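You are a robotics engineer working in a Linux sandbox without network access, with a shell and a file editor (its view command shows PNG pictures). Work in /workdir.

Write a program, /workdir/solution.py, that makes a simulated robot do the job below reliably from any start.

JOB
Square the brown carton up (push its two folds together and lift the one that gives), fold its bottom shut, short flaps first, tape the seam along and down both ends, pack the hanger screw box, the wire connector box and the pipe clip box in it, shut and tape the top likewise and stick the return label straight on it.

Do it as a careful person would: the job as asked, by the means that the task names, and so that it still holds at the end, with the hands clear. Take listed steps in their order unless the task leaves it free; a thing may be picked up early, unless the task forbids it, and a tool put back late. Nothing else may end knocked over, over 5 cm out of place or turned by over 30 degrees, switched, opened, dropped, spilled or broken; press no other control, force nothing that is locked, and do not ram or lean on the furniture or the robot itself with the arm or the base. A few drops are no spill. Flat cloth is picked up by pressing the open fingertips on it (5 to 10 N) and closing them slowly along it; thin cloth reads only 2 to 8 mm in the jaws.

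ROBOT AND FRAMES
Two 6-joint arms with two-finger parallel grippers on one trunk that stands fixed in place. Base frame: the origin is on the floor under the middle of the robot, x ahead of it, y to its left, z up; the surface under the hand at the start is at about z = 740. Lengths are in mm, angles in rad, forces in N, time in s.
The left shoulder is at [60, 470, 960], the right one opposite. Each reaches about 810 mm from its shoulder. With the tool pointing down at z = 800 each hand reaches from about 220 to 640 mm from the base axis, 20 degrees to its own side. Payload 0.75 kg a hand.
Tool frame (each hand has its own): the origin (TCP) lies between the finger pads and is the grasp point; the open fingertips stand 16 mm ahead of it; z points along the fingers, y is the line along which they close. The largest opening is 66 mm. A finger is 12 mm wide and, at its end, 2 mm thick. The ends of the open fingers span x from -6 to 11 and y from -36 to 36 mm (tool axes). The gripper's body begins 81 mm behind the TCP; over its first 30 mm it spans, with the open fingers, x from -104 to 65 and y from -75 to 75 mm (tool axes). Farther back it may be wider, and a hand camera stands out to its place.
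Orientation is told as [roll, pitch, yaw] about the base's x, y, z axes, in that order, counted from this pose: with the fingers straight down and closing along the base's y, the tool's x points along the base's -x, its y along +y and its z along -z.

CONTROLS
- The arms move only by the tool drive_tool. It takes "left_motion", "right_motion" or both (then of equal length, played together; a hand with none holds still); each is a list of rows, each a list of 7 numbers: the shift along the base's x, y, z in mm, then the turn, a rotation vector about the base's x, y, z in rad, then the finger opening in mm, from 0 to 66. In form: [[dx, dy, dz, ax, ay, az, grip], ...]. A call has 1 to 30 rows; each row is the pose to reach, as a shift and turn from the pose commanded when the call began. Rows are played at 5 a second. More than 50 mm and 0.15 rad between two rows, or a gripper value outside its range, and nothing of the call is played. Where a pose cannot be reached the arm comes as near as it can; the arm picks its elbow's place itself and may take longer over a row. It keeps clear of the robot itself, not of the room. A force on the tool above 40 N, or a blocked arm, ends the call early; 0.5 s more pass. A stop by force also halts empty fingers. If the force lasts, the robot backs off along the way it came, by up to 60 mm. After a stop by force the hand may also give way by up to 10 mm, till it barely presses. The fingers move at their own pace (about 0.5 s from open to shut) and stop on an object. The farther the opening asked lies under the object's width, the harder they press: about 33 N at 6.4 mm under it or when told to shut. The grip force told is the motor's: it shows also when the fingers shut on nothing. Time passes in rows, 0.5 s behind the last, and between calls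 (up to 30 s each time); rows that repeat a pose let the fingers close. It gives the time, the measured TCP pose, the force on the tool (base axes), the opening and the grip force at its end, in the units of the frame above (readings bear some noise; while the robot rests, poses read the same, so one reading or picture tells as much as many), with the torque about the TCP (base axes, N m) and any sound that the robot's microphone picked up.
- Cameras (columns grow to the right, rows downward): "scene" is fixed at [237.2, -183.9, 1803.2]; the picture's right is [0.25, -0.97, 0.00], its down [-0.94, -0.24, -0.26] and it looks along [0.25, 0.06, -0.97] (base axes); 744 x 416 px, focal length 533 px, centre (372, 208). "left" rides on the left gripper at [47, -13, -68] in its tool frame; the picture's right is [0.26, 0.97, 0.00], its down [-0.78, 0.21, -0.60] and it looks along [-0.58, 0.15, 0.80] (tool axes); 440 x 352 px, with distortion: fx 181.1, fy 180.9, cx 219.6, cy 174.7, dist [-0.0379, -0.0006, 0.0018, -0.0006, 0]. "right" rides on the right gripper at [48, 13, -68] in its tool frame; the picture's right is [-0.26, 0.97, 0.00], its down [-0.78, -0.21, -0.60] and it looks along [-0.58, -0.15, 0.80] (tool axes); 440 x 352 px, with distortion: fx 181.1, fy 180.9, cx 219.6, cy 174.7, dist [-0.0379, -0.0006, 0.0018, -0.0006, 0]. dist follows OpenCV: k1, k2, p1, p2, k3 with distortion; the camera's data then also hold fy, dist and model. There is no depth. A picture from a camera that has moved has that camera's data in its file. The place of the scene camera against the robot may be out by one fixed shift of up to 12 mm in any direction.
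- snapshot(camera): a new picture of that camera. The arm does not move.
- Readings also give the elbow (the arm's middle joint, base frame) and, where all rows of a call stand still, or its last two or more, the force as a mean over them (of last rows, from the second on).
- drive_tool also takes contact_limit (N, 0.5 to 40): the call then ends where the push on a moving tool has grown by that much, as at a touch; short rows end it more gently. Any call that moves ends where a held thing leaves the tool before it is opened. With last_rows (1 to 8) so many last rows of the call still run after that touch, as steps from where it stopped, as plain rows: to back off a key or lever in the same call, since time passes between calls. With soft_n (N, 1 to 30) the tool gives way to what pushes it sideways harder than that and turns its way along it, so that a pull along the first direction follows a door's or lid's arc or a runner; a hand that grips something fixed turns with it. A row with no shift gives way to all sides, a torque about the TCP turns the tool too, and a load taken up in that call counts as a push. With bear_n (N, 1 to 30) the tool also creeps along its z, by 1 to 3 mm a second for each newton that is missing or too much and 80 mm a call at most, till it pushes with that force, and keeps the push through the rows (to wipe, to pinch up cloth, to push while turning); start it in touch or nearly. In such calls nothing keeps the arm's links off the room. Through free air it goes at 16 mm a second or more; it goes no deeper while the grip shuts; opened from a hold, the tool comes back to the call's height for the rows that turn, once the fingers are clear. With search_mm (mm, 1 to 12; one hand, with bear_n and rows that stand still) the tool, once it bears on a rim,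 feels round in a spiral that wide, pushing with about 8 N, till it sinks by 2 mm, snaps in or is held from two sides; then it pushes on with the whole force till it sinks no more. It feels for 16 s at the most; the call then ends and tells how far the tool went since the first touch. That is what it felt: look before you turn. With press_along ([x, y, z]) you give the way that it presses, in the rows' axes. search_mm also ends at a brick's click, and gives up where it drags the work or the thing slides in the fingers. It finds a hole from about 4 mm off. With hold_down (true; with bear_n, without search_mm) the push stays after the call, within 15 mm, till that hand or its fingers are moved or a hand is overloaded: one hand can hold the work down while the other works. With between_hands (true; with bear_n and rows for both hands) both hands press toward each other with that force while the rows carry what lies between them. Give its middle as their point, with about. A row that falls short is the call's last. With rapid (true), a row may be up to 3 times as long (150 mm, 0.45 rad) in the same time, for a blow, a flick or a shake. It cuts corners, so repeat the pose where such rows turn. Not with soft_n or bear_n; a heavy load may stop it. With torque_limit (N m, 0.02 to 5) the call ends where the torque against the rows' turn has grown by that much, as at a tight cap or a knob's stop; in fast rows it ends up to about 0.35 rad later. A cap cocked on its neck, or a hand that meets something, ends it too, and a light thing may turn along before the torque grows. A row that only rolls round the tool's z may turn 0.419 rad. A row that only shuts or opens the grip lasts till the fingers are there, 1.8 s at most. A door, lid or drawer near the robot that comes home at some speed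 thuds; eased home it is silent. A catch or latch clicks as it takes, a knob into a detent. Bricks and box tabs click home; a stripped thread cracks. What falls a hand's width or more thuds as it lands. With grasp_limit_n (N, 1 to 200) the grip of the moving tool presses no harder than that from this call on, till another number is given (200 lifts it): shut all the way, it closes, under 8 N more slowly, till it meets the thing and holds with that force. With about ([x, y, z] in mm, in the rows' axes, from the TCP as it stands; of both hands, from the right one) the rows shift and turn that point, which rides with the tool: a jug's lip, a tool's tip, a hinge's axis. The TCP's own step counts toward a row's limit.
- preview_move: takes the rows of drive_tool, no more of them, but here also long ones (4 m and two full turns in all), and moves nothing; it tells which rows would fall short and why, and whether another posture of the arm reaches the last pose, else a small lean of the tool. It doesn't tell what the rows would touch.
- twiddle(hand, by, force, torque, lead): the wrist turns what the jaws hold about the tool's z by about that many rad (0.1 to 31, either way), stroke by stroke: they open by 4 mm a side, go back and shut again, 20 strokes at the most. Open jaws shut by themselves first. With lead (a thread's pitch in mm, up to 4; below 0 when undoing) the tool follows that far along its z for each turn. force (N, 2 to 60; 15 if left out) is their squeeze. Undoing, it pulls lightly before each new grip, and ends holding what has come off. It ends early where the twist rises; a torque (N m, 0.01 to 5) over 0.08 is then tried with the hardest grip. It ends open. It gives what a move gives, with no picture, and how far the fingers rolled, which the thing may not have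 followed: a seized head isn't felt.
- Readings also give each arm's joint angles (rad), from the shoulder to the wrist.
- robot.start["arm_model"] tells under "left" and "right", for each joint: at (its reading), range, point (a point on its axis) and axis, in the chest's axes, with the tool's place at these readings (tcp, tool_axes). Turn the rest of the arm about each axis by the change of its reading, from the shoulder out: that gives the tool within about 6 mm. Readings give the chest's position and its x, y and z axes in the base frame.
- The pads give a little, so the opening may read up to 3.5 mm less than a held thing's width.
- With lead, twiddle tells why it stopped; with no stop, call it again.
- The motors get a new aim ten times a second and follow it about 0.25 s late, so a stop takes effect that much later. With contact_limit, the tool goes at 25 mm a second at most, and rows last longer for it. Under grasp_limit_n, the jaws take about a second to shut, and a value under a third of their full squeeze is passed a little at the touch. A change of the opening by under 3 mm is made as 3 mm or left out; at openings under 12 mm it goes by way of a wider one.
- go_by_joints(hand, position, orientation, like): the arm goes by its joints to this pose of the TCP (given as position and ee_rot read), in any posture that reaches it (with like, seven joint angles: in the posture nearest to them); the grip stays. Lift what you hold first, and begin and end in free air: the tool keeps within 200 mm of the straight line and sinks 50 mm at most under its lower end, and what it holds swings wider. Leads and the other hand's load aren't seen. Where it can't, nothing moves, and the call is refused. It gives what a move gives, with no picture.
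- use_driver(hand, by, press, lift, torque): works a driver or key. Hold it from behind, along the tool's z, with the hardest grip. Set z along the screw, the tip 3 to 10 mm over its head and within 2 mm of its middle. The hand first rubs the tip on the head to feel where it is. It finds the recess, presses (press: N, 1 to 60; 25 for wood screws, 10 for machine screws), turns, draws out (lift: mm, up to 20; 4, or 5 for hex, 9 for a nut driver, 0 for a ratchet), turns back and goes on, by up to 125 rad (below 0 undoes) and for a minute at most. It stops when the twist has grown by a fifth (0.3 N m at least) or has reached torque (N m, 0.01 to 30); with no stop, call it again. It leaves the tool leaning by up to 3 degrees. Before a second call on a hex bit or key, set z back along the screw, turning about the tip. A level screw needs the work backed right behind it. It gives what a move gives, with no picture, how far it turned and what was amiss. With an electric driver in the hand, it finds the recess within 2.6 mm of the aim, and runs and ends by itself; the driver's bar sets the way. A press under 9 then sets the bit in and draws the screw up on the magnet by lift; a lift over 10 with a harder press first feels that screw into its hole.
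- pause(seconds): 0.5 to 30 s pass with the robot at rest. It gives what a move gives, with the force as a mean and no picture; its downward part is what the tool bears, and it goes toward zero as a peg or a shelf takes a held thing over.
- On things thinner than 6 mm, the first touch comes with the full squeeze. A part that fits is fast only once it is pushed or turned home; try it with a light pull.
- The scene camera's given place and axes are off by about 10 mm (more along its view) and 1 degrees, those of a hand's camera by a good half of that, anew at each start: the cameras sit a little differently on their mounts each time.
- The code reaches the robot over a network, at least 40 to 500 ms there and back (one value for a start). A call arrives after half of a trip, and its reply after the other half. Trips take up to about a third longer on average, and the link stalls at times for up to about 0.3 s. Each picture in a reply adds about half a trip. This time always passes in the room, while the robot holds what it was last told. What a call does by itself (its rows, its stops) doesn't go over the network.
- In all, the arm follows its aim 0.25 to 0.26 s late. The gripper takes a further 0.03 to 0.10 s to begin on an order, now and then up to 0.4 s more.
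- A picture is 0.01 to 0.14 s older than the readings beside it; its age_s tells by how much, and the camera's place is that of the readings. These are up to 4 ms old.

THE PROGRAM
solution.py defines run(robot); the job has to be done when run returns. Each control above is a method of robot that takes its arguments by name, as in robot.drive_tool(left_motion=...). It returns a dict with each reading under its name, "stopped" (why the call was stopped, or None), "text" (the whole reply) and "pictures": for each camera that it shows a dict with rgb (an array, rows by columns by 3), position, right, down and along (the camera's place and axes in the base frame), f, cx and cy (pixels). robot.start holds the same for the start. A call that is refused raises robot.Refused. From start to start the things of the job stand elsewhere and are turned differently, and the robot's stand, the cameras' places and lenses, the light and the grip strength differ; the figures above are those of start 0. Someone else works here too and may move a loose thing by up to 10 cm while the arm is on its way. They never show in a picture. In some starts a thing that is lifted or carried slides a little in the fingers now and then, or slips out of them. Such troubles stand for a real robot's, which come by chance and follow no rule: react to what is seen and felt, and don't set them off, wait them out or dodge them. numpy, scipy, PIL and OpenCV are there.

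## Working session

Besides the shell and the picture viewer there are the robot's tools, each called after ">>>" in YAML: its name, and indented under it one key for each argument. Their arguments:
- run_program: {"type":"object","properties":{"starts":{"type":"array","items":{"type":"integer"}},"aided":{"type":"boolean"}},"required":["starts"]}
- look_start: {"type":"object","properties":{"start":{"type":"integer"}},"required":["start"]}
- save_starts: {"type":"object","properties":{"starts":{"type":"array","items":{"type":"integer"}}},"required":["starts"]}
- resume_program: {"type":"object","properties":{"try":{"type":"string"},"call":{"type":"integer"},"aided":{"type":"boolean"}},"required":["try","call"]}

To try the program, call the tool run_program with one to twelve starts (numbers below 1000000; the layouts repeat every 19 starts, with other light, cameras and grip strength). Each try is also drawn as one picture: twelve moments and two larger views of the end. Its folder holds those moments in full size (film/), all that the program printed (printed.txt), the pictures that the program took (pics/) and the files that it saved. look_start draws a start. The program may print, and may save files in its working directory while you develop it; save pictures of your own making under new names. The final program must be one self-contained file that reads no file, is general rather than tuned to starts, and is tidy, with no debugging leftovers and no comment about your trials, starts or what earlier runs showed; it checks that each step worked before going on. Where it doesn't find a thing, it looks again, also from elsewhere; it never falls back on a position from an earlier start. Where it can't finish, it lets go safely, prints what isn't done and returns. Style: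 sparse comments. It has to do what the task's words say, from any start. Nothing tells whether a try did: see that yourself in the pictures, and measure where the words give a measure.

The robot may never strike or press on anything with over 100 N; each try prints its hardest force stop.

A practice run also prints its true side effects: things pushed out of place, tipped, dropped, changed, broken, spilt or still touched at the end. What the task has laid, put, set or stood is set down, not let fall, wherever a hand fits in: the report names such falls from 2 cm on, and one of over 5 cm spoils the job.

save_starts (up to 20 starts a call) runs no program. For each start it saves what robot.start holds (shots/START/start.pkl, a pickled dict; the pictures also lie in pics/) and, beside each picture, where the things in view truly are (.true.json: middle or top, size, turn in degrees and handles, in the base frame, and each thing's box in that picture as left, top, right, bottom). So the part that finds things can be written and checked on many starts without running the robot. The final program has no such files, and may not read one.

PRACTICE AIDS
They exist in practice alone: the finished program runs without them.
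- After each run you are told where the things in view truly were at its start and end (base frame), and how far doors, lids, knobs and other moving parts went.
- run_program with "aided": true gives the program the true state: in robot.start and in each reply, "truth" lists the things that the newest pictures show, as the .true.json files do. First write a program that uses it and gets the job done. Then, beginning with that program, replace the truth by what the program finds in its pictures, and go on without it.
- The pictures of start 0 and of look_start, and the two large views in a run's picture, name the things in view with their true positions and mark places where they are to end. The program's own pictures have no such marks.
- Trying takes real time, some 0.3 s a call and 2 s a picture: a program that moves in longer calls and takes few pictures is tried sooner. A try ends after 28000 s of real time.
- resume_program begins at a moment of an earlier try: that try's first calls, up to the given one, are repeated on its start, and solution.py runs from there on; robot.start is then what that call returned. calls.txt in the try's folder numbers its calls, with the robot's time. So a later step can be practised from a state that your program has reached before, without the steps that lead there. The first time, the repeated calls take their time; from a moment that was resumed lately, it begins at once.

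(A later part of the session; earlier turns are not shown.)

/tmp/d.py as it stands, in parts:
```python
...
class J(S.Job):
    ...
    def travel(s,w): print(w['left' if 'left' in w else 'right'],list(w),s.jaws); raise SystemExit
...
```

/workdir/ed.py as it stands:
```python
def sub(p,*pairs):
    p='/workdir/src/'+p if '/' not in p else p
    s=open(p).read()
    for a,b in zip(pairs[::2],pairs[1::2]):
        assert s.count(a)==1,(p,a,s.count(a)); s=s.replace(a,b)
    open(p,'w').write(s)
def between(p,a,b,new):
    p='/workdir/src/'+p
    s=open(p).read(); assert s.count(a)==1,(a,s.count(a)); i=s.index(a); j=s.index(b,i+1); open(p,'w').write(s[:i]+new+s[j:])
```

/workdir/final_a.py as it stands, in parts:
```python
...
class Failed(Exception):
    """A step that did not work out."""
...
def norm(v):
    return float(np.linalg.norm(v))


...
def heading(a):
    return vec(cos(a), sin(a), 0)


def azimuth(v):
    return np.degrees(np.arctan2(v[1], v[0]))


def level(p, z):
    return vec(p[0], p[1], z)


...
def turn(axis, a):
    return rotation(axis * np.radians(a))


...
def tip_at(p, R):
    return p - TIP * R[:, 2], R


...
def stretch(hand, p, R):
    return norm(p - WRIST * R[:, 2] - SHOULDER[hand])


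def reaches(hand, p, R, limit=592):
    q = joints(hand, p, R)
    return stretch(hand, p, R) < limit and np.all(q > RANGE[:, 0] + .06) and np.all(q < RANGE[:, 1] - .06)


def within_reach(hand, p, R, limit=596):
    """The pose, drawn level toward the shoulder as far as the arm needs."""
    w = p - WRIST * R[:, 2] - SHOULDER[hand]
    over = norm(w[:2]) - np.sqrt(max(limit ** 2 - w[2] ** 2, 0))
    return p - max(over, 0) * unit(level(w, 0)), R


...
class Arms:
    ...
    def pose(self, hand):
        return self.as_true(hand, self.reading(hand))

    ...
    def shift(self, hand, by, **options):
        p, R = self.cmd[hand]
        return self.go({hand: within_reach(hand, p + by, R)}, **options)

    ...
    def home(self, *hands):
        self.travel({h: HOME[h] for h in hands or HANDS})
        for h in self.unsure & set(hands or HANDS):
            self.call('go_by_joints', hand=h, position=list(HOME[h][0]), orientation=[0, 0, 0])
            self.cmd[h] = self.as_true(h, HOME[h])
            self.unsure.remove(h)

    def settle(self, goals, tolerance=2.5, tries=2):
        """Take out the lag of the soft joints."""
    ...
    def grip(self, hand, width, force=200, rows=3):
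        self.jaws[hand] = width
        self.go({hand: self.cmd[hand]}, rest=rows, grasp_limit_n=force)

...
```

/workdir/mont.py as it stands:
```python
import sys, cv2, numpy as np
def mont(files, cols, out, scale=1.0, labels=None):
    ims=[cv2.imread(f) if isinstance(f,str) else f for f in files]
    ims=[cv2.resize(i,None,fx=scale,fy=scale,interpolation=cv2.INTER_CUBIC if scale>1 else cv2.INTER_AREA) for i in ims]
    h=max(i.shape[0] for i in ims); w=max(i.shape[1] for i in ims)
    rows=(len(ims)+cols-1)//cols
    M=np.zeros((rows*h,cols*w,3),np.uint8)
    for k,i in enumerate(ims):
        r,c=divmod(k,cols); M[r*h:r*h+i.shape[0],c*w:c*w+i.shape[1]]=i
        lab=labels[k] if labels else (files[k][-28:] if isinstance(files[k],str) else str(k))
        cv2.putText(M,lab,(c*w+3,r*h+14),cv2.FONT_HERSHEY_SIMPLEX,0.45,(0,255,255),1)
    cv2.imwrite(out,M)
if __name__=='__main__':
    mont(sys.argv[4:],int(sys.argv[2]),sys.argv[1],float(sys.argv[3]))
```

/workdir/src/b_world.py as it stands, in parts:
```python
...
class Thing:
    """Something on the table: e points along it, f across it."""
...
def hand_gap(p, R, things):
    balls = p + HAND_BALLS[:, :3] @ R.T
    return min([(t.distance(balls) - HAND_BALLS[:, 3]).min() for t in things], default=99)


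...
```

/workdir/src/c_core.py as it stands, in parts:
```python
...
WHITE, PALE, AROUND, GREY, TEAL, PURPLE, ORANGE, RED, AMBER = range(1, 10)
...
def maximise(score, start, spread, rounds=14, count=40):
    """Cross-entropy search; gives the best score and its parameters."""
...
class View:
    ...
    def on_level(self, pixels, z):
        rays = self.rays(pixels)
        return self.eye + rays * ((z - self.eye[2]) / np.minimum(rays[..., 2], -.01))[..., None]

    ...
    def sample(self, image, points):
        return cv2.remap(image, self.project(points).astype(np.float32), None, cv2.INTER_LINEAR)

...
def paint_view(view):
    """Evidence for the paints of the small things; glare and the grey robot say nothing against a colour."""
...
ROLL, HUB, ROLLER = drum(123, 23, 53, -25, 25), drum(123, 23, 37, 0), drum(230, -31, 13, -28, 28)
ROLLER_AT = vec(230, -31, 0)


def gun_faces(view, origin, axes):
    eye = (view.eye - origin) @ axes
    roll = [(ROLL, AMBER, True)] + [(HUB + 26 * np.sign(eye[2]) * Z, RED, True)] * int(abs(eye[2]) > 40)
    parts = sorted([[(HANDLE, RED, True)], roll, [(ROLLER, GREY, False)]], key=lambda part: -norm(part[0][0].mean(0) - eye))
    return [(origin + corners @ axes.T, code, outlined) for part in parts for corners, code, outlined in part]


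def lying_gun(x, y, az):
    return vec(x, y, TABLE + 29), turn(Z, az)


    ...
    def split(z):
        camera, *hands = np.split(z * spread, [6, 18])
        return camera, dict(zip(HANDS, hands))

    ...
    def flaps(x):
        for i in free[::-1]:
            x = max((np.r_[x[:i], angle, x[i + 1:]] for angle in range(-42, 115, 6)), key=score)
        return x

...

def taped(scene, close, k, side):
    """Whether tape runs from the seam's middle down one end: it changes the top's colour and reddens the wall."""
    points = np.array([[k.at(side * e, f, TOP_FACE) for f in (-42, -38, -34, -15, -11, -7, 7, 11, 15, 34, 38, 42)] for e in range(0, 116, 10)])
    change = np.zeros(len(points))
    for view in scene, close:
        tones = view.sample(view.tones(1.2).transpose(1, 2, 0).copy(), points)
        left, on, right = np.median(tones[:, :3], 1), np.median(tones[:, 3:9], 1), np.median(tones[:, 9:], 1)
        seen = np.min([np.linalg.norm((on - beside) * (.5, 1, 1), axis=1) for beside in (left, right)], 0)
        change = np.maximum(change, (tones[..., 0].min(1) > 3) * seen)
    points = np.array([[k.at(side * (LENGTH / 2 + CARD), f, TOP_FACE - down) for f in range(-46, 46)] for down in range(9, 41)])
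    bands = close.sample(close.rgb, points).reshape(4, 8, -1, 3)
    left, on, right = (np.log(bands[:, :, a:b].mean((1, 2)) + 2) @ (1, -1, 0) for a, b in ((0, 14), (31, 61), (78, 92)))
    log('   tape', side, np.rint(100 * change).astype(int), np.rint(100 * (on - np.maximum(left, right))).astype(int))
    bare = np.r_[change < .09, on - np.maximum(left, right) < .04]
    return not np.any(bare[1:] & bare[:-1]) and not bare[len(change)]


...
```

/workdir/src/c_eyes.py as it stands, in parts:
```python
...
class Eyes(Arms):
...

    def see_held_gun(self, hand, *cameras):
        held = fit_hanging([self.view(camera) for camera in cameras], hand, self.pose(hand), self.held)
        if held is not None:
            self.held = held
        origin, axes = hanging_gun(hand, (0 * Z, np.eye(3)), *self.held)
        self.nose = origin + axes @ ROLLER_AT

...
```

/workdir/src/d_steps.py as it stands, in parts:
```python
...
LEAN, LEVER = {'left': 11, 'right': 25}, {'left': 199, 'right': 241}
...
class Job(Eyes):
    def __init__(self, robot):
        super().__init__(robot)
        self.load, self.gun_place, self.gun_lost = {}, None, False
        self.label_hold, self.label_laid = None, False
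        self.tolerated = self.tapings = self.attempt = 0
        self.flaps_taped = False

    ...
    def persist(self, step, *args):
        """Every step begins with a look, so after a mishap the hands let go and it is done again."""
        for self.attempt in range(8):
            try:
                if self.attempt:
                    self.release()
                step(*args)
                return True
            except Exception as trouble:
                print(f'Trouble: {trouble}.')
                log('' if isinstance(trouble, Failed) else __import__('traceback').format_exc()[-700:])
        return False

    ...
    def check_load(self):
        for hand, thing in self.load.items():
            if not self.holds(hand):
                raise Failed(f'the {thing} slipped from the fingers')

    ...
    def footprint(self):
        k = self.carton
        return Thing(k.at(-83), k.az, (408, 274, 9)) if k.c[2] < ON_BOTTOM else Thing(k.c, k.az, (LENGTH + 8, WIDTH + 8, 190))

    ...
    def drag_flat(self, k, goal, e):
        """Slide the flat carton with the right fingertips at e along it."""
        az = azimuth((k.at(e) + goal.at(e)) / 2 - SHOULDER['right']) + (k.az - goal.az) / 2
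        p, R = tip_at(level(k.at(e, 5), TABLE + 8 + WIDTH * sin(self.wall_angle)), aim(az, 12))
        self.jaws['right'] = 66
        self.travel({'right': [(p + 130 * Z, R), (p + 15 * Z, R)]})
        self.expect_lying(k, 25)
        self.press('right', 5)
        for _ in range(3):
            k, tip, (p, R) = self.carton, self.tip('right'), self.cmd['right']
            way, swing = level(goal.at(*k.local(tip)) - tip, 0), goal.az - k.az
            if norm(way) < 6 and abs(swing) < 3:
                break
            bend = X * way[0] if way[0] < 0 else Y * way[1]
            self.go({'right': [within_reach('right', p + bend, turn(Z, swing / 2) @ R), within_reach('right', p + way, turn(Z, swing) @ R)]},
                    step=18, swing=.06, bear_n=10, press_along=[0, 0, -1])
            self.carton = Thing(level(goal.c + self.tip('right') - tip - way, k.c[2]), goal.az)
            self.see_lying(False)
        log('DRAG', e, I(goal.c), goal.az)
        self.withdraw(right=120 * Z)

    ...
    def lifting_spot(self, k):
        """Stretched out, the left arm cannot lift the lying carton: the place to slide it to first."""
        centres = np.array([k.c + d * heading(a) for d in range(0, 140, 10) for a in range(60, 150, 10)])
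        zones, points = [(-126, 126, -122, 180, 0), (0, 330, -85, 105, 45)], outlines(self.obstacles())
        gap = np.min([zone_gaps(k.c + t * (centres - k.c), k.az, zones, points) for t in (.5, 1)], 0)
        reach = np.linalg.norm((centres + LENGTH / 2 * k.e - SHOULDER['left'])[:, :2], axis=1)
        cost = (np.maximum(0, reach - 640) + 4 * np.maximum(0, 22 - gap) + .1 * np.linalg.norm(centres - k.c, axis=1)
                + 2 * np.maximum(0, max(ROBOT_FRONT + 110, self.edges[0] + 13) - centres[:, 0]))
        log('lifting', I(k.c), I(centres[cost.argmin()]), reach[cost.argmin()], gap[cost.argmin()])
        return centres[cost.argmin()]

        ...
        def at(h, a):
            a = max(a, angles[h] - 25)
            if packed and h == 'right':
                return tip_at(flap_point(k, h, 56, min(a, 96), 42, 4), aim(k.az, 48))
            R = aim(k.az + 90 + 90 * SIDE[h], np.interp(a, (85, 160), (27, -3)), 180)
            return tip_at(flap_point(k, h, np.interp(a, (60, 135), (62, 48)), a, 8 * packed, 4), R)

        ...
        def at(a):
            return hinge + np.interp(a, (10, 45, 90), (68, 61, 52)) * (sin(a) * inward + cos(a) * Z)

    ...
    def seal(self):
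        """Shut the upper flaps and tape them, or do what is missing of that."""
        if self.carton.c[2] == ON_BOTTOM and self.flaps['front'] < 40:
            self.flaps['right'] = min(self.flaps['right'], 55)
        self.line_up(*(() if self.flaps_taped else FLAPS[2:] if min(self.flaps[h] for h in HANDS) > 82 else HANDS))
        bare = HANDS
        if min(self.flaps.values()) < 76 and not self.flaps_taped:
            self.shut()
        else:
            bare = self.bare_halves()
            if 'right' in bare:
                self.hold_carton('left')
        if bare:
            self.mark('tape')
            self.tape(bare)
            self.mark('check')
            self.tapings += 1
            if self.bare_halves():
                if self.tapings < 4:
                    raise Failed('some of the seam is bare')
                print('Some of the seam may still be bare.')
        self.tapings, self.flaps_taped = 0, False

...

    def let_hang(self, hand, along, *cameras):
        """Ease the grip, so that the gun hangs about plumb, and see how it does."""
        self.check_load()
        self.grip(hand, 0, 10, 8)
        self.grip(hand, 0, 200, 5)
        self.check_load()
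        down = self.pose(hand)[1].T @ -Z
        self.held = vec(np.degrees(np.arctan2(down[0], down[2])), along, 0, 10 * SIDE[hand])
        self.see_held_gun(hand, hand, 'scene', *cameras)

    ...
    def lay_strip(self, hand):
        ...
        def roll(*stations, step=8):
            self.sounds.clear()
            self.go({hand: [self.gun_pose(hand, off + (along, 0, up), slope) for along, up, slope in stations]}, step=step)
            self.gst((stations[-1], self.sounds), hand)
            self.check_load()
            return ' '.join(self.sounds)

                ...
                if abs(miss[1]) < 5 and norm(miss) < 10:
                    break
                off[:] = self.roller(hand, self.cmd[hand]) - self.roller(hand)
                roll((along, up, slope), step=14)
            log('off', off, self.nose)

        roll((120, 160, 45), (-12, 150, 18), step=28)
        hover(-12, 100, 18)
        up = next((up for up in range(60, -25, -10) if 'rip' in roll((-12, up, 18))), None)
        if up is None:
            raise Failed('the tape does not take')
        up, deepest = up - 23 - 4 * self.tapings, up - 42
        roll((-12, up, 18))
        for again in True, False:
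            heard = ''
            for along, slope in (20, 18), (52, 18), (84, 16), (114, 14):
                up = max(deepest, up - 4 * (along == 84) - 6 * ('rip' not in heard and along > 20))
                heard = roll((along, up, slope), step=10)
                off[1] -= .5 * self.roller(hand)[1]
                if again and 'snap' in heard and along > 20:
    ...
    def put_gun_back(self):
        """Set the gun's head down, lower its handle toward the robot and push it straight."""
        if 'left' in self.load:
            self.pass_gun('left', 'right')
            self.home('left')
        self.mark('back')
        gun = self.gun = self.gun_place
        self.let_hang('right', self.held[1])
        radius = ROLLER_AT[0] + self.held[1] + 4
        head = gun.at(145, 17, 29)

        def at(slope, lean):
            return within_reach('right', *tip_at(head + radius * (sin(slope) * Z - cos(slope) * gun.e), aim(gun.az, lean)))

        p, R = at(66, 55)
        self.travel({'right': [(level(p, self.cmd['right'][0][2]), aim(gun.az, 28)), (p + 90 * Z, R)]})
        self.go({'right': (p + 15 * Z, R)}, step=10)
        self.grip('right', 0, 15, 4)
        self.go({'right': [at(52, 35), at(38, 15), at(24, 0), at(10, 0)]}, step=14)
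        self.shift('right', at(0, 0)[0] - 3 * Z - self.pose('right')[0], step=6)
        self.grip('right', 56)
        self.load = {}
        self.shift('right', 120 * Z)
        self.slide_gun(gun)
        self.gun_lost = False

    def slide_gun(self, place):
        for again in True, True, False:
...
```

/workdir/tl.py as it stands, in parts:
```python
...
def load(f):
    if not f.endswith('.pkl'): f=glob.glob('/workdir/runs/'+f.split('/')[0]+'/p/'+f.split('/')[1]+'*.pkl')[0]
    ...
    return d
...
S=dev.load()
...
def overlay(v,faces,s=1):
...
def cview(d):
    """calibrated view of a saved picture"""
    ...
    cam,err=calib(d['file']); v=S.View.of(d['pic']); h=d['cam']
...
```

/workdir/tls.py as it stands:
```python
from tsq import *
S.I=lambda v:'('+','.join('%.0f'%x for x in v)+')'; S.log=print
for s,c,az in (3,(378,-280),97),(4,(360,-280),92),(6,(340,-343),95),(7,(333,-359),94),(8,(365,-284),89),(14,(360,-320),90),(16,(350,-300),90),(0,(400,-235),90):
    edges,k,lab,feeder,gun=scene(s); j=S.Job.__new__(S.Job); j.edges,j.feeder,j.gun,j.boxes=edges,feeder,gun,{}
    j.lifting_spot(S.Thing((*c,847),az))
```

```bash
cd /workdir; sed -n '/^def whole/,$p' aided.py; sed -n '/def run/,$p' dev.py | head -60; cat src/e_run.py; sed -n '/def work/,$p;/def steps/,$p' src/d_steps.py | tail -40
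```

```text
def whole(job,first=0,last=99):
    for i,(words,*step) in list(enumerate(job.steps()))[first:last]:
        job.mark(f'{i} {words}')
        if not job.persist(*step): log('GAVE UP'); job.give_up(); return
    log('ALL DONE')
def run(robot):
    import cv2; cv2.setNumThreads(1)
    S=load(); cfg={}
    exec(compile(open('/workdir/cfg.py').read(),'cfg','exec'),S.__dict__)
    logf=open('log.txt','a'); t0=time.time()
    def log(*a): print(*[np.round(x,1) if isinstance(x,(float,np.ndarray)) else x for x in a],file=logf,flush=True)
    S.log=log; S.print=log
    I=lambda v:'('+','.join('%.0f'%x for x in v)+')'
    S.I=I
    class Dev(S.Aided if hasattr(S,'Aided') else S.Job):
        n=0; npic=0; verbose=True
        def call(s,control,**a):
            before={h:s.pose(h) for h in S.HANDS}
            t1=time.time(); c1=s.read['clock']; r=super().call(control,**a); s.n+=1; print(control,len(a.get('left_motion',a.get('right_motion',[]))),'bear_n' in a,round(s.read['clock']-c1,2),round(time.time()-t1,2),file=open('times.txt','a'))
            if 'truth' in r and control=='snapshot':
                s.seen=[t['name'].replace('brown carton ','') for t in r['truth']]
                s.truth={**s.truth,**dict(zip(s.seen,r['truth']))}
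            if control=='snapshot':
                s.npic+=1; c=a['camera']; who=[f.name for f in traceback.extract_stack() if f.filename.startswith('/workdir/src') or f.filename=='cfg']
                pic={k:v for k,v in r['pictures'][c].items() if k!='rgb'}
                import cv2; os.makedirs('p',exist_ok=True); cv2.imwrite(f'p/{s.n:04d}_{c}.png',r['pictures'][c]['rgb'][...,::-1])
                v=S.View.of({**pic,'rgb':r['pictures'][c]['rgb']}); v=v if s.camera is None else v.moved(s.camera[:3],s.camera[3:]) if c=='scene' else v.carried(s.reading(c),s.pose(c),s.errors[c][6:])
                pickle.dump(dict(view=(v.eye,v.axes,v.focal,v.centre),carton=hasattr(s,'carton') and (s.carton.c,s.carton.az),flaps=dict(s.flaps),held=getattr(s,'held',None),pic=pic,truth=r.get('truth'),who=who,pose={h:s.pose(h) for h in S.HANDS},jaws=dict(s.jaws),step=s.stepname),open(f'p/{s.n:04d}_{c}.pkl','wb'))
            if control=='drive_tool':
                ex={k:v for k,v in r.items() if k not in ('clock','stopped','text','pictures','truth','chest position','chest axes') and not k.startswith(('left_','right_')) and 'joints allow' not in k and 'stop' not in k}
                txt=''
                for h in S.HANDS:
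                    if h+'_motion' in a:
                        want=s.cmd[h][0]+np.array(a[h+'_motion'][-1][:3])
                        txt+=f" {h[0].upper()}{I(s.pose(h)[0])} lag{I(want-s.pose(h)[0])} F{I(s.force(h))} g{s.opening(h):.0f}"
                opt=''.join(f' {k[:4]}{v}' for k,v in a.items() if k in('bear_n','contact_limit'))
                bad=(' !!'+r['stopped'][:70] if r['stopped'] else '')+(' '+str(ex)[:150] if ex else '')
                print(f'#{s.n}{txt}{opt}{bad}',file=logf,flush=True)
            return r
    if robot.start['clock']>0:
        want=[float(x) for x in key(robot.start).split('_')]
        fs=sorted([f for f in glob.glob('/workdir/runs/*_start%s/st_*.pkl'%open('/workdir/resume.txt').read().strip()) if np.allclose([float(x) for x in f[:-4].split('_')[-3:]],want,atol=np.array([1.5,12,12]))],key=os.path.getmtime)
        if not fs: raise SystemExit('no state '+key(robot.start))
        job=Dev.__new__(Dev); job.__dict__.update(pickle.load(open(fs[-1],'rb'))); job.robot=robot; job.read=robot.start; job.__dict__.setdefault('unsure',set(S.HANDS))
    else:
        job=Dev(robot); job.truth={t['name'].replace('brown carton ',''):t for t in robot.start.get('truth',[])}; job.seen=list(job.truth); job.stepname=''
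    def mark(name):
        job.stepname=name
        pickle.dump({k:v for k,v in job.__dict__.items() if k not in('robot','mark','play')},open(f'st_{job.n}_{key(job.read)}.pkl','wb'))
        log(f'== {name} @call {job.n} pics {job.npic} clock {job.read["clock"]:.0f} real {time.time()-t0:.0f} cpu {time.process_time():.0f}')
    job.mark=mark
    try: S.main(job)
    except Exception: log(traceback.format_exc()[-900:])
    mark('end')
def run(robot):
    job = Job(robot)
    steps = job.steps()
    for i, (_, *step) in enumerate(steps):
        if not job.persist(*step):
            job.give_up()
            print('Not done: ' + '; '.join(words for words, *_ in steps[i:]) + '.')
            return
    print('The carton is packed, taped and labelled.' + ' The tape gun is not back in its place.' * job.gun_lost)

    def stick_label(self):
        k = self.see_standing()
        if not (self.label_hold or self.label_laid and self.see_stuck_label()):
            self.see_label()
            self.home()
            _, hand, skew, roll, place = plan_label(self.label, self.obstacles(), self.edges, k)
            log(hand, skew, roll, place.c, place.az)
            # The fingers cannot draw the heavy carton toward the robot, so only a miss to the side is made good.
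            for _ in range(2):
                if abs(place.c[1] - k.c[1]) > 20 or place.c[0] > k.c[0] + 20:
                    k = self.slide(place)
            self.mark('take')
            self.take_label(hand, skew, roll)
            self.mark('lay')
            self.glance(False)
        if self.label_hold:
            self.lay_label(*self.label_hold)
        label = self.see_stuck_label()
        if not label:
            raise Failed('the label is not on the carton')
        self.dab_label(label)
        label = self.see_stuck_label()
        if not label:
            raise Failed('the label came off')
        log('label at', label.c, label.az)
        self.lab('end')
        if abs(label.az) > 8:
            print(f'The label is {abs(label.az):.0f} degrees askew.')

    def steps(self):
    def steps(self):
        return [('clear the table', self.clear_table), ('square the carton up', self.stand_up), ('shut and tape its bottom', self.seal),
        return [('clear the table', self.clear_table), ('square the carton up', self.stand_up), ('shut and tape its bottom', self.seal),
                ('turn it over', self.turn_over), ('open its top', self.spread_flap),
                ('turn it over', self.turn_over), ('open its top', self.spread_flap),
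                *[(f'pack the {name}', self.pack_box, name) for name in PACKING],
                *[(f'pack the {name}', self.pack_box, name) for name in PACKING],
                ('shut and tape its top', self.seal), ('stick the label on', self.stick_label)]
                ('shut and tape its top', self.seal), ('stick the label on', self.stick_label)]
```

```bash
cd /workdir; cat > /tmp/tp.py <<'E'
from tl import *
ims=[]
for n in '0593','0589':
    d=load('142_start116/'+n); v=cview(d); t=d['T']['red tape gun']; print(t)
    c=S.vec(*t['centre']); h=S.vec(*t['handles'][0]); az=S.azimuth(c-h)+10.3
    u,w=np.meshgrid(np.arange(-80,290,.5),np.arange(100,-100,-.5))
    for z in 57,:
        pts=S.level(h,740+z)+u[...,None]*S.heading(az)+w[...,None]*S.heading(az-90)
        im=v.sample(v.rgb,pts)[...,::-1].astype(np.uint8).copy()
        for a in range(-50,290,50): cv2.line(im,(2*(a+80),0),(2*(a+80),400),(255,0,0),1)
        for a in range(-50,51,50): cv2.line(im,(0,2*(100-a)),(800,2*(100-a)),(255,0,0),1)
        ims.append(im)
for r in '134_start85','135_start98':
    fs=sorted(glob.glob(f'runs/{r}/p/*.pkl'))
    for f in fs:
        n=int(f.split('/')[-1][:4])
        if 364<n<400:
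            d=load(f); t=d['T'].get('red tape gun')
            if t and t['centre'][2]<800:
                print(f,t['centre'],t['handles'],t.get('turn')); 
                if len(ims)<6: ims.append(d['pic']['rgb'][...,::-1])
mont(ims,2,'v/a.png',1)
E
PYTHONPATH=.:$PYTHONPATH python3 /tmp/tp.py | cut -c1-300
```

```text
{'name': 'red tape gun', 'centre': [583.0, -759.0, 827.0], 'size': [307.0, 125.0, 58.0], 'yaw': -84.0, 'tilt': 90, 'foot_top_z': [671.0, 983.0], 'handles': [[578.0, -710.0, 908.0]]}
{'name': 'red tape gun', 'centre': [583.0, -759.0, 827.0], 'size': [307.0, 125.0, 58.0], 'yaw': -84.0, 'tilt': 90, 'foot_top_z': [671.0, 983.0], 'handles': [[578.0, -710.0, 908.0]]}
```

```bash
cd /workdir; cat > /tmp/tp.py <<'E'
from tl import *
ims=[]
for n in '0593','0589':
    d=load('142_start116/'+n); v=cview(d); t=d['T']['red tape gun']
    c=S.vec(*t['centre']); h=S.vec(*t['handles'][0]); az=S.azimuth(c-h); A=S.turn(S.Z,az)@S.turn(S.Y,48.5)@S.turn(S.X,-90); print(az,A,(v.eye-h)@A,(c-h)@A)
    u,w=np.meshgrid(np.arange(-80,290,.5),np.arange(100,-100,-.5))
    for z in -29,:
        pts=h+u[...,None]*A[:,0]+w[...,None]*A[:,1]+z*A[:,2]
        im=v.sample(v.rgb,pts)[...,::-1].astype(np.uint8).copy()
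        for a in range(-50,290,50): cv2.line(im,(2*(a+80),0),(2*(a+80),400),(255,0,0),1)
        for a in range(-50,51,50): cv2.line(im,(0,2*(100-a)),(800,2*(100-a)),(255,0,0),1)
        ims.append(im); ims.append(overlay(v,S.gun_faces(v,h,A)))
mont(ims,2,'v/a.png',1)
E
PYTHONPATH=.:$PYTHONPATH python3 /tmp/tp.py | cut -c1-300; ls runs/134_start85/p runs/135_start98/p 2>&1 | head -5; sed -n '/^class View/,/    def weigh/p' src/c_core.py | grep -v "^$"; sed -n '/^def maximise/,/^def /p' src/*.py; sed -n 38,62p src/c_eyes.py
```

```text
-84.17365797044422 [[ 0.1 -0.1  1. ]
 [-0.7  0.7  0.1]
 [-0.7 -0.7  0. ]] [-126.3 -143.1 -299. ] [93.3 16.8  0. ]
-84.17365797044422 [[ 0.1 -0.1  1. ]
 [-0.7  0.7  0.1]
 [-0.7 -0.7  0. ]] [-215.9  -40.4 -279.3] [93.3 16.8  0. ]
runs/134_start85/p:
0002_scene.pkl
0002_scene.png
0003_left.pkl
0003_left.png
class View:
    """A picture with its pinhole camera; painted models are scored against its maps of evidence."""
    def __init__(self, rgb, eye, axes, focal, centre):
        self.rgb, self.eye, self.axes, self.focal, self.centre = rgb, eye, axes, focal, centre
        self.shape = rgb.shape[:2]
    @classmethod
    def of(cls, picture):
        rgb, focal = picture['rgb'], vec(picture['f'], picture.get('fy', picture['f']))
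        centre = vec(picture['cx'], picture['cy'])
        if 'dist' in picture:
            lens = np.array([[focal[0], 0, centre[0]], [0, focal[1], centre[1]], [0, 0, 1]])
            rgb = cv2.undistort(np.ascontiguousarray(rgb), lens, vec(*picture['dist']))
        u, _, vt = np.linalg.svd(np.array([picture[key] for key in ('right', 'down', 'along')], float).T)
        return cls(rgb, vec(*picture['position']), u @ vt, focal, centre)
    def blank(self):
        return View(np.zeros_like(self.rgb), self.eye, self.axes, self.focal, self.centre)
    def moved(self, shift, swing=np.zeros(3)):
        return View(self.rgb, self.eye + shift, rotation(swing) @ self.axes, self.focal, self.centre)
    def carried(self, old, new, slip):
        """A hand's camera, taken from one tool pose to another, with the error of its mount."""
        eye, axes = old[1].T @ (self.eye - old[0]) + slip[:3], rotation(slip[3:]) @ old[1].T @ self.axes
        return View(self.rgb, new[0] + new[1] @ eye, new[1] @ axes, self.focal, self.centre)
    def project(self, points):
        d = (points - self.eye) @ self.axes
        return d[..., :2] / np.maximum(d[..., 2:], 5) * self.focal + self.centre
    def rays(self, pixels):
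        d = (pixels - self.centre) / self.focal
        return np.concatenate([d, np.ones_like(d[..., :1])], -1) @ self.axes.T
    def on_level(self, pixels, z):
        rays = self.rays(pixels)
        return self.eye + rays * ((z - self.eye[2]) / np.minimum(rays[..., 2], -.01))[..., None]
    def facing(self, point, span, grain):
        """The picture as if turned to a point: span mm wide there, at grain mm a pixel."""
        along, n = unit(point - self.eye), int(span / grain)
        right = unit(np.cross(self.axes[:, 1], along))
        view = View(np.zeros((n, n)), self.eye, np.stack([right, np.cross(along, right), along], 1),
                    vec(1, 1) * norm(point - self.eye) / grain, vec(n, n) / 2)
        source = self.project(self.eye + 100 * view.rays(view.pixels())).astype(np.float32)
        view.rgb = cv2.remap(self.rgb, source, None, cv2.INTER_CUBIC)
        return view
    def from_above(self, point, span, grain):
        """The level through a point as if seen from straight above."""
        n = int(span / grain)
        view = View(np.zeros((n, n)), point + 1e5 * Z, np.diag([1., -1, -1]), vec(1, 1) * 1e5 / grain, vec(n, n) / 2)
        view.rgb = self.sample(self.rgb, view.on_level(view.pixels(), point[2]))
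        return view
    def sample(self, image, points):
        return cv2.remap(image, self.project(points).astype(np.float32), None, cv2.INTER_LINEAR)
    def pixels(self):
        return np.indices(self.shape)[::-1].transpose(1, 2, 0).astype(float)
    def tones(self, sigma=.8):
        """Logarithms of brightness, of red over green and of green over blue."""
        r, g, b = np.log(blur(self.rgb.astype(np.float32), sigma) + 8).transpose(2, 0, 1)
        return np.array([(r + g + b) / 3, r - g, g - b])
    def weigh(self, regions, edges):
def maximise(score, start, spread, rounds=14, count=40):
    """Cross-entropy search; gives the best score and its parameters."""
    random, mean, root = np.random.default_rng(1), vec(*start), np.diag(vec(*spread))
    best = score(mean), mean
    weights = np.log(count // 4 + .5) - np.log(np.arange(1, count // 4 + 1))
    weights /= weights.sum()
    for _ in range(rounds):
        steps = random.standard_normal((count, len(mean))) @ root.T
        scores = np.array([score(mean + step) for step in steps])
        good = steps[np.argsort(-scores)[:len(weights)]]
        if scores.max() > best[0]:
            best = scores.max(), mean + good[0]
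        mean = mean + weights @ good
        root = np.linalg.cholesky(.5 * root @ root.T + .5 * (good.T * weights) @ good + 1e-9 * np.eye(len(mean)))
    return best


class View:
    """A picture with its pinhole camera; painted models are scored against its maps of evidence."""

    def __init__(self, rgb, eye, axes, focal, centre):
        self.rgb, self.eye, self.axes, self.focal, self.centre = rgb, eye, axes, focal, centre
        self.shape = rgb.shape[:2]

    @classmethod
    def of(cls, picture):
        rgb, focal = picture['rgb'], vec(picture['f'], picture.get('fy', picture['f']))
        centre = vec(picture['cx'], picture['cy'])
        if 'dist' in picture:
            lens = np.array([[focal[0], 0, centre[0]], [0, focal[1], centre[1]], [0, 0, 1]])
            rgb = cv2.undistort(np.ascontiguousarray(rgb), lens, vec(*picture['dist']))
        u, _, vt = np.linalg.svd(np.array([picture[key] for key in ('right', 'down', 'along')], float).T)
        return cls(rgb, vec(*picture['position']), u @ vt, focal, centre)

    def blank(self):
        return View(np.zeros_like(self.rgb), self.eye, self.axes, self.focal, self.centre)

    def moved(self, shift, swing=np.zeros(3)):
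        return View(self.rgb, self.eye + shift, rotation(swing) @ self.axes, self.focal, self.centre)

    def carried(self, old, new, slip):
        """A hand's camera, taken from one tool pose to another, with the error of its mount."""
        eye, axes = old[1].T @ (self.eye - old[0]) + slip[:3], rotation(slip[3:]) @ old[1].T @ self.axes
        return View(self.rgb, new[0] + new[1] @ eye, new[1] @ axes, self.focal, self.centre)

    def project(self, points):
        d = (points - self.eye) @ self.axes
        return d[..., :2] / np.maximum(d[..., 2:], 5) * self.focal + self.centre

    def rays(self, pixels):
        d = (pixels - self.centre) / self.focal
        return np.concatenate([d, np.ones_like(d[..., :1])], -1) @ self.axes.T

    def on_level(self, pixels, z):
        rays = self.rays(pixels)
        return self.eye + rays * ((z - self.eye[2]) / np.minimum(rays[..., 2], -.01))[..., None]

    def facing(self, point, span, grain):
        """The picture as if turned to a point: span mm wide there, at grain mm a pixel."""
        along, n = unit(point - self.eye), int(span / grain)
        right = unit(np.cross(self.axes[:, 1], along))
        view = View(np.zeros((n, n)), self.eye, np.stack([right, np.cross(along, right), along], 1),
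                    vec(1, 1) * norm(point - self.eye) / grain, vec(n, n) / 2)
        source = self.project(self.eye + 100 * view.rays(view.pixels())).astype(np.float32)
        view.rgb = cv2.remap(self.rgb, source, None, cv2.INTER_CUBIC)
        return view

    def from_above(self, point, span, grain):
        """The level through a point as if seen from straight above."""
        n = int(span / grain)
        view = View(np.zeros((n, n)), point + 1e5 * Z, np.diag([1., -1, -1]), vec(1, 1) * 1e5 / grain, vec(n, n) / 2)
        view.rgb = self.sample(self.rgb, view.on_level(view.pixels(), point[2]))
        return view

    def sample(self, image, points):
        return cv2.remap(image, self.project(points).astype(np.float32), None, cv2.INTER_LINEAR)

    def pixels(self):
        return np.indices(self.shape)[::-1].transpose(1, 2, 0).astype(float)

    def tones(self, sigma=.8):
        """Logarithms of brightness, of red over green and of green over blue."""
        r, g, b = np.log(blur(self.rgb.astype(np.float32), sigma) + 8).transpose(2, 0, 1)
        return np.array([(r + g + b) / 3, r - g, g - b])

    def weigh(self, regions, edges):
        self.maps = np.zeros((EDGES + 8, *self.shape), np.float32)
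        self.maps[1:1 + len(regions)], self.maps[EDGES:] = regions, edges
        self.index = np.arange(self.maps[0].size).reshape(self.shape)

    def paint(self, faces):
        """Faces are (corners, map, outlined), farthest first; two corners make a line, many a convex body."""
        canvas = np.zeros(self.shape, np.uint8)
        pixels, at = np.rint(16 * self.project(np.concatenate([face[0] for face in faces]))).astype(np.int32), 0
        for corners, code, outlined in faces:
            ring, at = pixels[at:at + len(corners)], at + len(corners)
            if len(ring) > 4:
                ring = cv2.convexHull(ring)[:, 0]
            if len(ring) > 2:
                cv2.fillConvexPoly(canvas, ring, int(code), 8, 4)
            if outlined:
                ring = ring.tolist()
                for a, b in zip(ring, ring[1:] + ring[:1]):
                    cv2.line(canvas, a, b, EDGES + round(math.atan2(b[1] - a[1], b[0] - a[0]) * 8 / math.pi) % 8, 1, 8, 4)
        return canvas

    def score(self, faces):
        canvas = self.paint(faces)
        x, y, w, h = cv2.boundingRect(canvas)
        part = np.s_[y:y + h, x:x + w]
        return float(self.maps.take(canvas[part] * np.int32(self.index.size) + self.index[part]).sum())

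    def share(self, faces):
        """The mean evidence over the painted pixels."""
        return self.score(faces) / max(np.count_nonzero(self.paint(faces)), 50)


def panel(view, origin, u, v):
        self.cmd = {h: self.as_true(h, self.cmd[h]) for h in HANDS}

    def survey(self):
        if self.camera is None:
            self.calibrate()
        scene = self.view('scene')
        self.edges = self.edges or find_edges(scene, self.look_down(vec(400, 220, TABLE)))
        fit, (x, y, az, _) = find_flat(scene, scene.blank())
        if fit < LEAST_FIT:
            raise Failed('the carton is not to be seen')
        self.carton, self.empty = Thing((x, y, TABLE + CARD), az), scene.blank()
        self.remember(scene, lying_faces(scene, x, y, az, 2), True)
        self.see_label()
        self.see_boxes(*BOXES)
        self.see_gun()
        self.home()

    def remember(self, scene, faces, first=False):
        """Keep a picture of the table without the carton; later, only lit wood is added to it."""
        old, new = self.empty.tones(1.), scene.tones(1.)
        better = bare_wood(new) & (~bare_wood(old) | (new[0] > old[0] + .06))
        take = (cv2.dilate(scene.paint(faces), disc(5)) == 0) & (better | first)
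        self.empty.rgb[take] = scene.rgb[take]

    def on_table(self, p):
```

View /workdir/v/a.png

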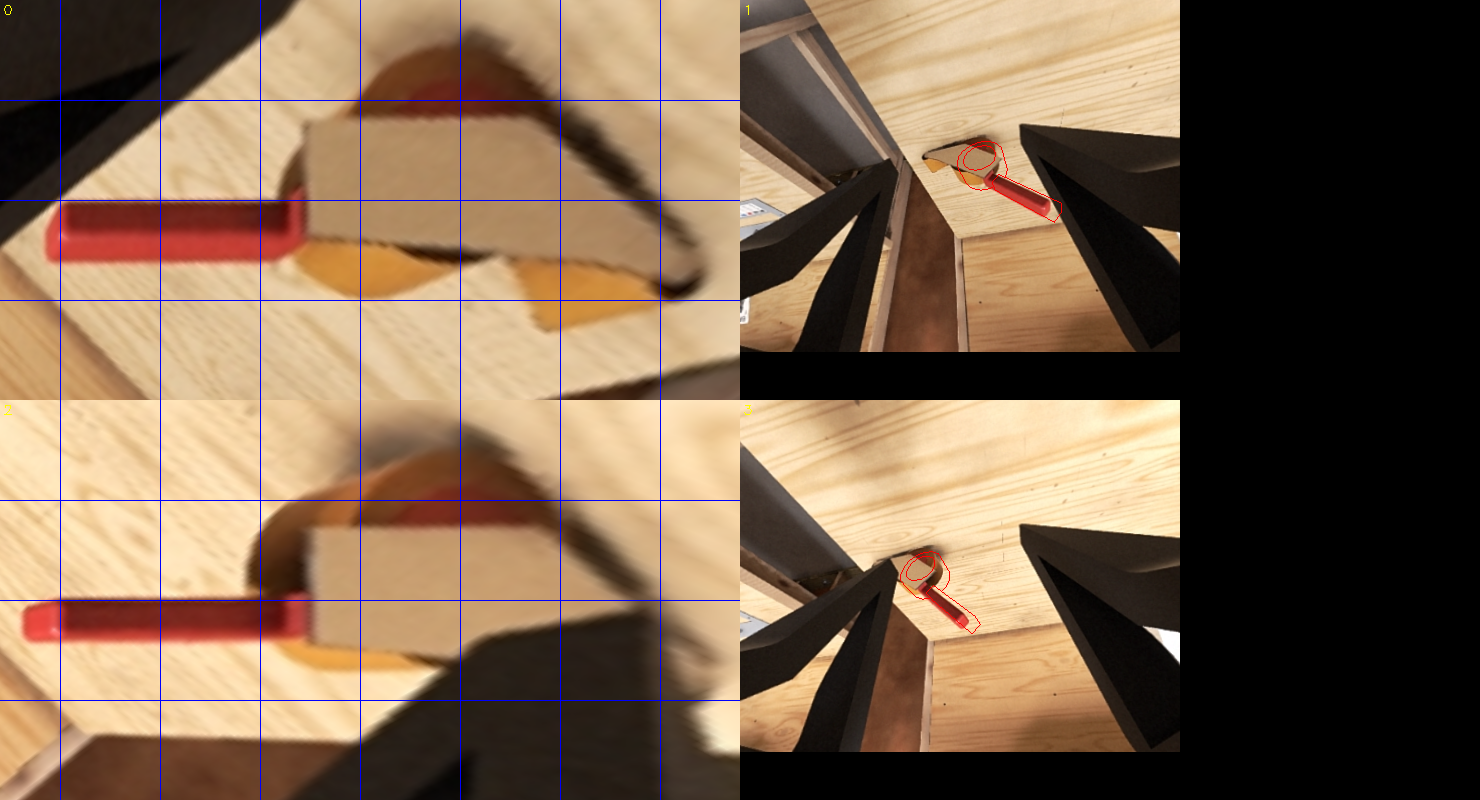

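```bash
cd /workdir; cp -r src src_bak_1030; cat > /tmp/e1.py <<'E'
from ed import *
sub('src/c_core.py',"""ROLLER_AT = vec(230, -31, 0)
""","""ROLLER_AT = vec(230, -31, 0)
PLATE = np.array([(56, -17, -29), (56, 42, -29), (168, 43, -29), (250, -30, -29), (243, -41, -29)], float)
# It rests on its plate, on the side of its roll, or up on roll and nose: the frame's axes and height.
GUN_RESTS = (np.eye(3), 29), (turn(X, 180), 26), (turn(Y, 48.5) @ turn(X, -90), 166)
""","""    return [(origin + corners @ axes.T, code, outlined) for part in parts for corners, code, outlined in part]


def lying_gun(x, y, az):
    return vec(x, y, TABLE + 29), turn(Z, az)
""","""    parts += [[(PLATE, 0, True)]] * int(eye[2] < -40)
    return [(origin + corners @ axes.T, code, outlined) for part in parts for corners, code, outlined in part]


def lying_gun(x, y, az, rest=0):
    return vec(x, y, TABLE + GUN_RESTS[rest][1]), turn(Z, az) @ GUN_RESTS[rest][0]
""","""def taped(scene""","""def find_fallen_gun(views):
    \"\"\"The gun's frame, however it has come to rest; any red patch may be its handle.\"\"\"
    views, spots, fits = [paint_view(view) for view in views], [], []
    for view in views:
        _, _, stats, middles = cv2.connectedComponentsWithStats(np.uint8(view.maps[RED] > .3))
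        spots += [(view, middles[i]) for i in 1 + np.argsort(-stats[1:, 4])[:3] if stats[i, 4] > 80]
    for rest, (_, height) in enumerate(GUN_RESTS):
        def score(x):
            return sum(view.score(gun_faces(view, *lying_gun(*x, rest))) for view in views)

        places = [view.on_level(spot, TABLE + height) for view, spot in spots]
        seeds = [max(((*p[:2], az) for az in range(0, 360, 12)), key=score) for p in places if 200 < p[0] < 850 and p[1] < 200]
        fits += [(*maximise(score, seed, (15, 15, 6), 10, 24), rest) for seed in sorted(seeds, key=score)[-3:]]
    log('   fallen', [(round(fit), np.rint(x), rest) for fit, x, rest in fits])
    fit, x, rest = max(fits, key=lambda fit: fit[0], default=(0, 0, 0))
    return lying_gun(*x, rest) if fit > 1000 else None


def taped(scene""")
sub('src/c_eyes.py',"""    def see_held_gun(self""","""    def see_fallen_gun(self):
        self.jaws['right'] = 66
        self.home()
        views = [self.view('scene')]
        for y in -800, -620, -440:
            self.travel({'right': (vec(370, y, 1090), aim(0, 0))})
            views.append(self.view('right'))
        found = find_fallen_gun(views)
        if found:
            self.travel({'right': (level(found[0] + 60 * found[1][:, 0] - 70 * X, 1060), aim(0, 0))})
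            found = find_fallen_gun(views + [self.view('right')])
        if not found:
            raise Failed('the tape gun is not to be seen')
        return found

    def see_held_gun(self""")
sub('src/d_steps.py',"""    def let_hang(self""","""    def fetch_gun(self):
        \"\"\"Pick up a gun that has fallen and put it back.\"\"\"
        origin, axes = self.see_fallen_gun()
        others = [TOP, PLATFORM, self.feeder, self.footprint()]

        def grasp(lean, roll, back=0):
            R = axes @ turn(X, roll) @ turn(Y, 90 - lean)
            return tip_at(origin - 7 * axes[:, 0] + (3 - back) * R[:, 2], R)

        def awkward(way):
            (p, R), before = grasp(*way), grasp(*way, 80)
            return (abs(way[1]) + 20 * R[2, 2] + 20 * max(0, 5 - hand_gap(p + 15 * Z, R, others)) + max(0, stretch('right', p, R) - 560)
                    + 300 * (not (reaches('right', p, R, 600) and reaches('right', *before, 606))))

        way = min(itertools.product(range(-120, 121, 10), range(-30, 31, 6)), key=awkward)
        log('   fetch', way, awkward(way))
        if awkward(way) > 150:
            raise Failed('the tape gun is out of reach')
        (p, R), (near, _) = grasp(*way), grasp(*way, 80)
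        self.travel({'right': [within_reach('right', level(near, 1080), R, 570), (near, R)]})
        self.settle({'right': (near, R)}, 4)
        self.shift('right', grasp(*way, 25)[0] - self.pose('right')[0], step=14)
        for _ in range(2):
            self.shift('right', p - self.pose('right')[0], step=10)
        self.grip('right', 0)
        self.load['right'] = 'tape gun'
        self.check_load()
        ahead = level(axes[:, 0], 0)
        self.go({'right': [within_reach('right', p + a * ahead + b * Z, R, 555) for a, b in ((20, 100), (70, 200), (50, 320))]}, step=20)
        self.check_load()
        self.travel({'right': (vec(380, -560, TABLE + 460), aim(self.gun_place.az, LEAN['right'] + 3))})
        self.held[1] = LEVER['right'] - ROLLER_AT[0]
        self.put_gun_back()
        self.home()

    def let_hang(self""",
"""        if self.carton.c[2] == ON_BOTTOM and self.flaps['front'] < 40:
""","""        if self.gun_lost and self.fetchings < 3:
            self.fetchings += 1
            self.fetch_gun()
        if self.carton.c[2] == ON_BOTTOM and self.flaps['front'] < 40:
""",
"self.tolerated = self.tapings = self.attempt = 0","self.tolerated = self.tapings = self.fetchings = self.attempt = 0\n        self.held = np.zeros(4)",
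"        self.gun_lost = False\n\n    def slide_gun","        self.gun_lost, self.fetchings = False, 0\n\n    def slide_gun",
"for self.attempt in range(8):","for self.attempt in range(12):",
"""        self.go({'right': (p + 15 * Z, R)}, step=10)
        self.grip('right', 0, 15, 4)
        self.go({'right': [at(52, 35), at(38, 15), at(24, 0), at(10, 0)]}, step=14)
""","""        self.go({'right': (p + 15 * Z, R)}, step=10)
        self.grip('right', 0, 15, 4)
        self.check_load()
        self.go({'right': [at(52, 35), at(38, 15), at(24, 0), at(10, 0)]}, step=14)
        self.check_load()
""",
"""            for _ in range(3):
                self.see_held_gun(hand, 'scene')
                miss""","""            for _ in range(3):
                # From above, its height in the fingers hardly shows.
                self.held[2] = 0
                self.see_held_gun(hand, 'scene')
                miss""",
"""        up = next((up for up in range(60, -25, -10) if 'rip' in roll((-12, up, 18))), None)
        if up is None:
            raise Failed('the tape does not take')
""","""        # The tape takes only astride the seam; where it does not, the seam lies beside where it was seen.
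        for beside in 0, 12, -24:
            k = self.carton = Thing(k.at(0, beside), k.az)
            up = next((up for up in range(60, -25, -10) if 'rip' in roll((-12, up, 18))), None)
            if up is not None:
                break
            roll((-12, 80, 18), step=14)
        else:
            raise Failed('the tape does not take')
""",
"""        cost = (np.maximum(0, reach - 640) + 4 * np.maximum(0, 22 - gap) + .1 * np.linalg.norm(centres - k.c, axis=1)
                + 2 * np.maximum(0, max(ROBOT_FRONT + 110, self.edges[0] + 13) - centres[:, 0]))
""","""        over, near = np.maximum(0, reach - 640), np.maximum(0, max(ROBOT_FRONT + 110, self.edges[0] + 13) - centres[:, 0])
        cost = over + over ** 2 / 15 + 4 * np.maximum(0, 22 - gap) + .1 * np.linalg.norm(centres - k.c, axis=1) + near + near ** 2 / 25
""")
E
PYTHONPATH=.:$PYTHONPATH python3 /tmp/e1.py; grep -n "self.held\b" src/c_eyes.py | head -3; grep -n "82\|attempt" src/d_steps.py | cut -c1-170; sed -i 's/(0,(400,-235),90):/(0,(400,-235),90),(7,(315,-343),91),(6,(314,-352),91),(7,(328,-313),81):/' tls.py; python3 tls.py; sed -i 's/for g in d\[.held.\],d\[.held.\]\*(1,1,0,1):/for g in d["held"],d["held"]*(1,1,0,1):/' /tmp/th2.py; (PYTHONPATH=.:$PYTHONPATH timeout 280 python3 /tmp/th2.py) 2>&1 | tail -20
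```

```text
143:        held = fit_hanging([self.view(camera) for camera in cameras], hand, self.pose(hand), self.held)
145:            self.held = held
146:        origin, axes = hanging_gun(hand, (0 * Z, np.eye(3)), *self.held)
15:        self.tolerated = self.tapings = self.fetchings = self.attempt = 0
27:        for self.attempt in range(12):
29:                if self.attempt:
371:        for attempt in range(8):
375:            move = attempt < 5 and self.better_place(k, 80 * (1 + attempt) if self.wall_angle < 20 else 2000)
412:            tilt = np.interp(c[2] if roll else hold.c[2], (811, 823, 845), (72, 76, 90))
556:        if min(self.flaps[h] for h in HANDS) < 82:
648:        if min(self.flaps.values()) < 76 and self.attempt < 3:
659:        self.line_up(*(() if self.flaps_taped else FLAPS[2:] if min(self.flaps[h] for h in HANDS) > 82 else HANDS))
lifting (378,-280,847) (348,-228,847) 640.2324640042841 24.961837040494345
lifting (360,-280,847) (321,-234,847) 638.2475134275857 23.043179571806093
lifting (340,-343,847) (290,-256,847) 645.3450866236032 0.7421110069845156
lifting (333,-359,847) (292,-246,847) 637.0542721160825 -0.04939535576809817
lifting (365,-284,847) (330,-223,847) 634.6801133358589 10.782059587080923
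lifting (360,-320,847) (296,-243,847) 638.5004213317831 -4.392153026439814
lifting (350,-300,847) (310,-231,847) 632.2446978871537 25.717967697244887
lifting (400,-235,847) (308,-158,847) 565.2153510313581 22.76890778465952
lifting (315,-343,847) (298,-245,847) 639.495389287998 0.31912355889656396
lifting (314,-352,847) (276,-249,847) 635.8472609416434 6.138041185183027
lifting (328,-313,847) (301,-238,847) 643.8716136979192 -12.320474777713756
('right', True) 76
   mean [ 3.8 10.2 -6.1 -4.4] sd [5.4 4.4 5.6 4.8] max [13.8 20.4 18.3 17.3]
   mean [ 3.1 10.4 -3.7 -2. ] sd [5.1 4.1 5.1 3.3] max [12.6 20.6 16.   8.4]
('right', False) 72
   mean [  2.2  12.3   3.6 -11.9] sd [ 7.3  5.4 11.1  7.8] max [23.2 20.6 36.5 37.9]
   mean [-0.2 14.5 12.2 -3.1] sd [5.9 4.5 7.7 2.5] max [14.4 22.7 23.4 10.2]
('left', True) 75
   mean [ 0.8 -4.2 -4.3 -1.2] sd [5.  3.5 4.1 3.8] max [11.5 16.6 14.3 10.8]
   mean [ 0.6 -4.3 -3.7 -0.6] sd [4.9 3.1 3.2 2.6] max [11.  15.3 12.6  7.2]
('left', False) 76
   mean [ 1.1 -7.1  1.3 -3.5] sd [5.2 5.9 7.8 4.7] max [11.4 20.3 25.2 14.1]
   mean [ 0.8 -7.8  3.3 -1.5] sd [5.3 5.7 8.  2.2] max [10.1 18.  24.8  7.1]
```

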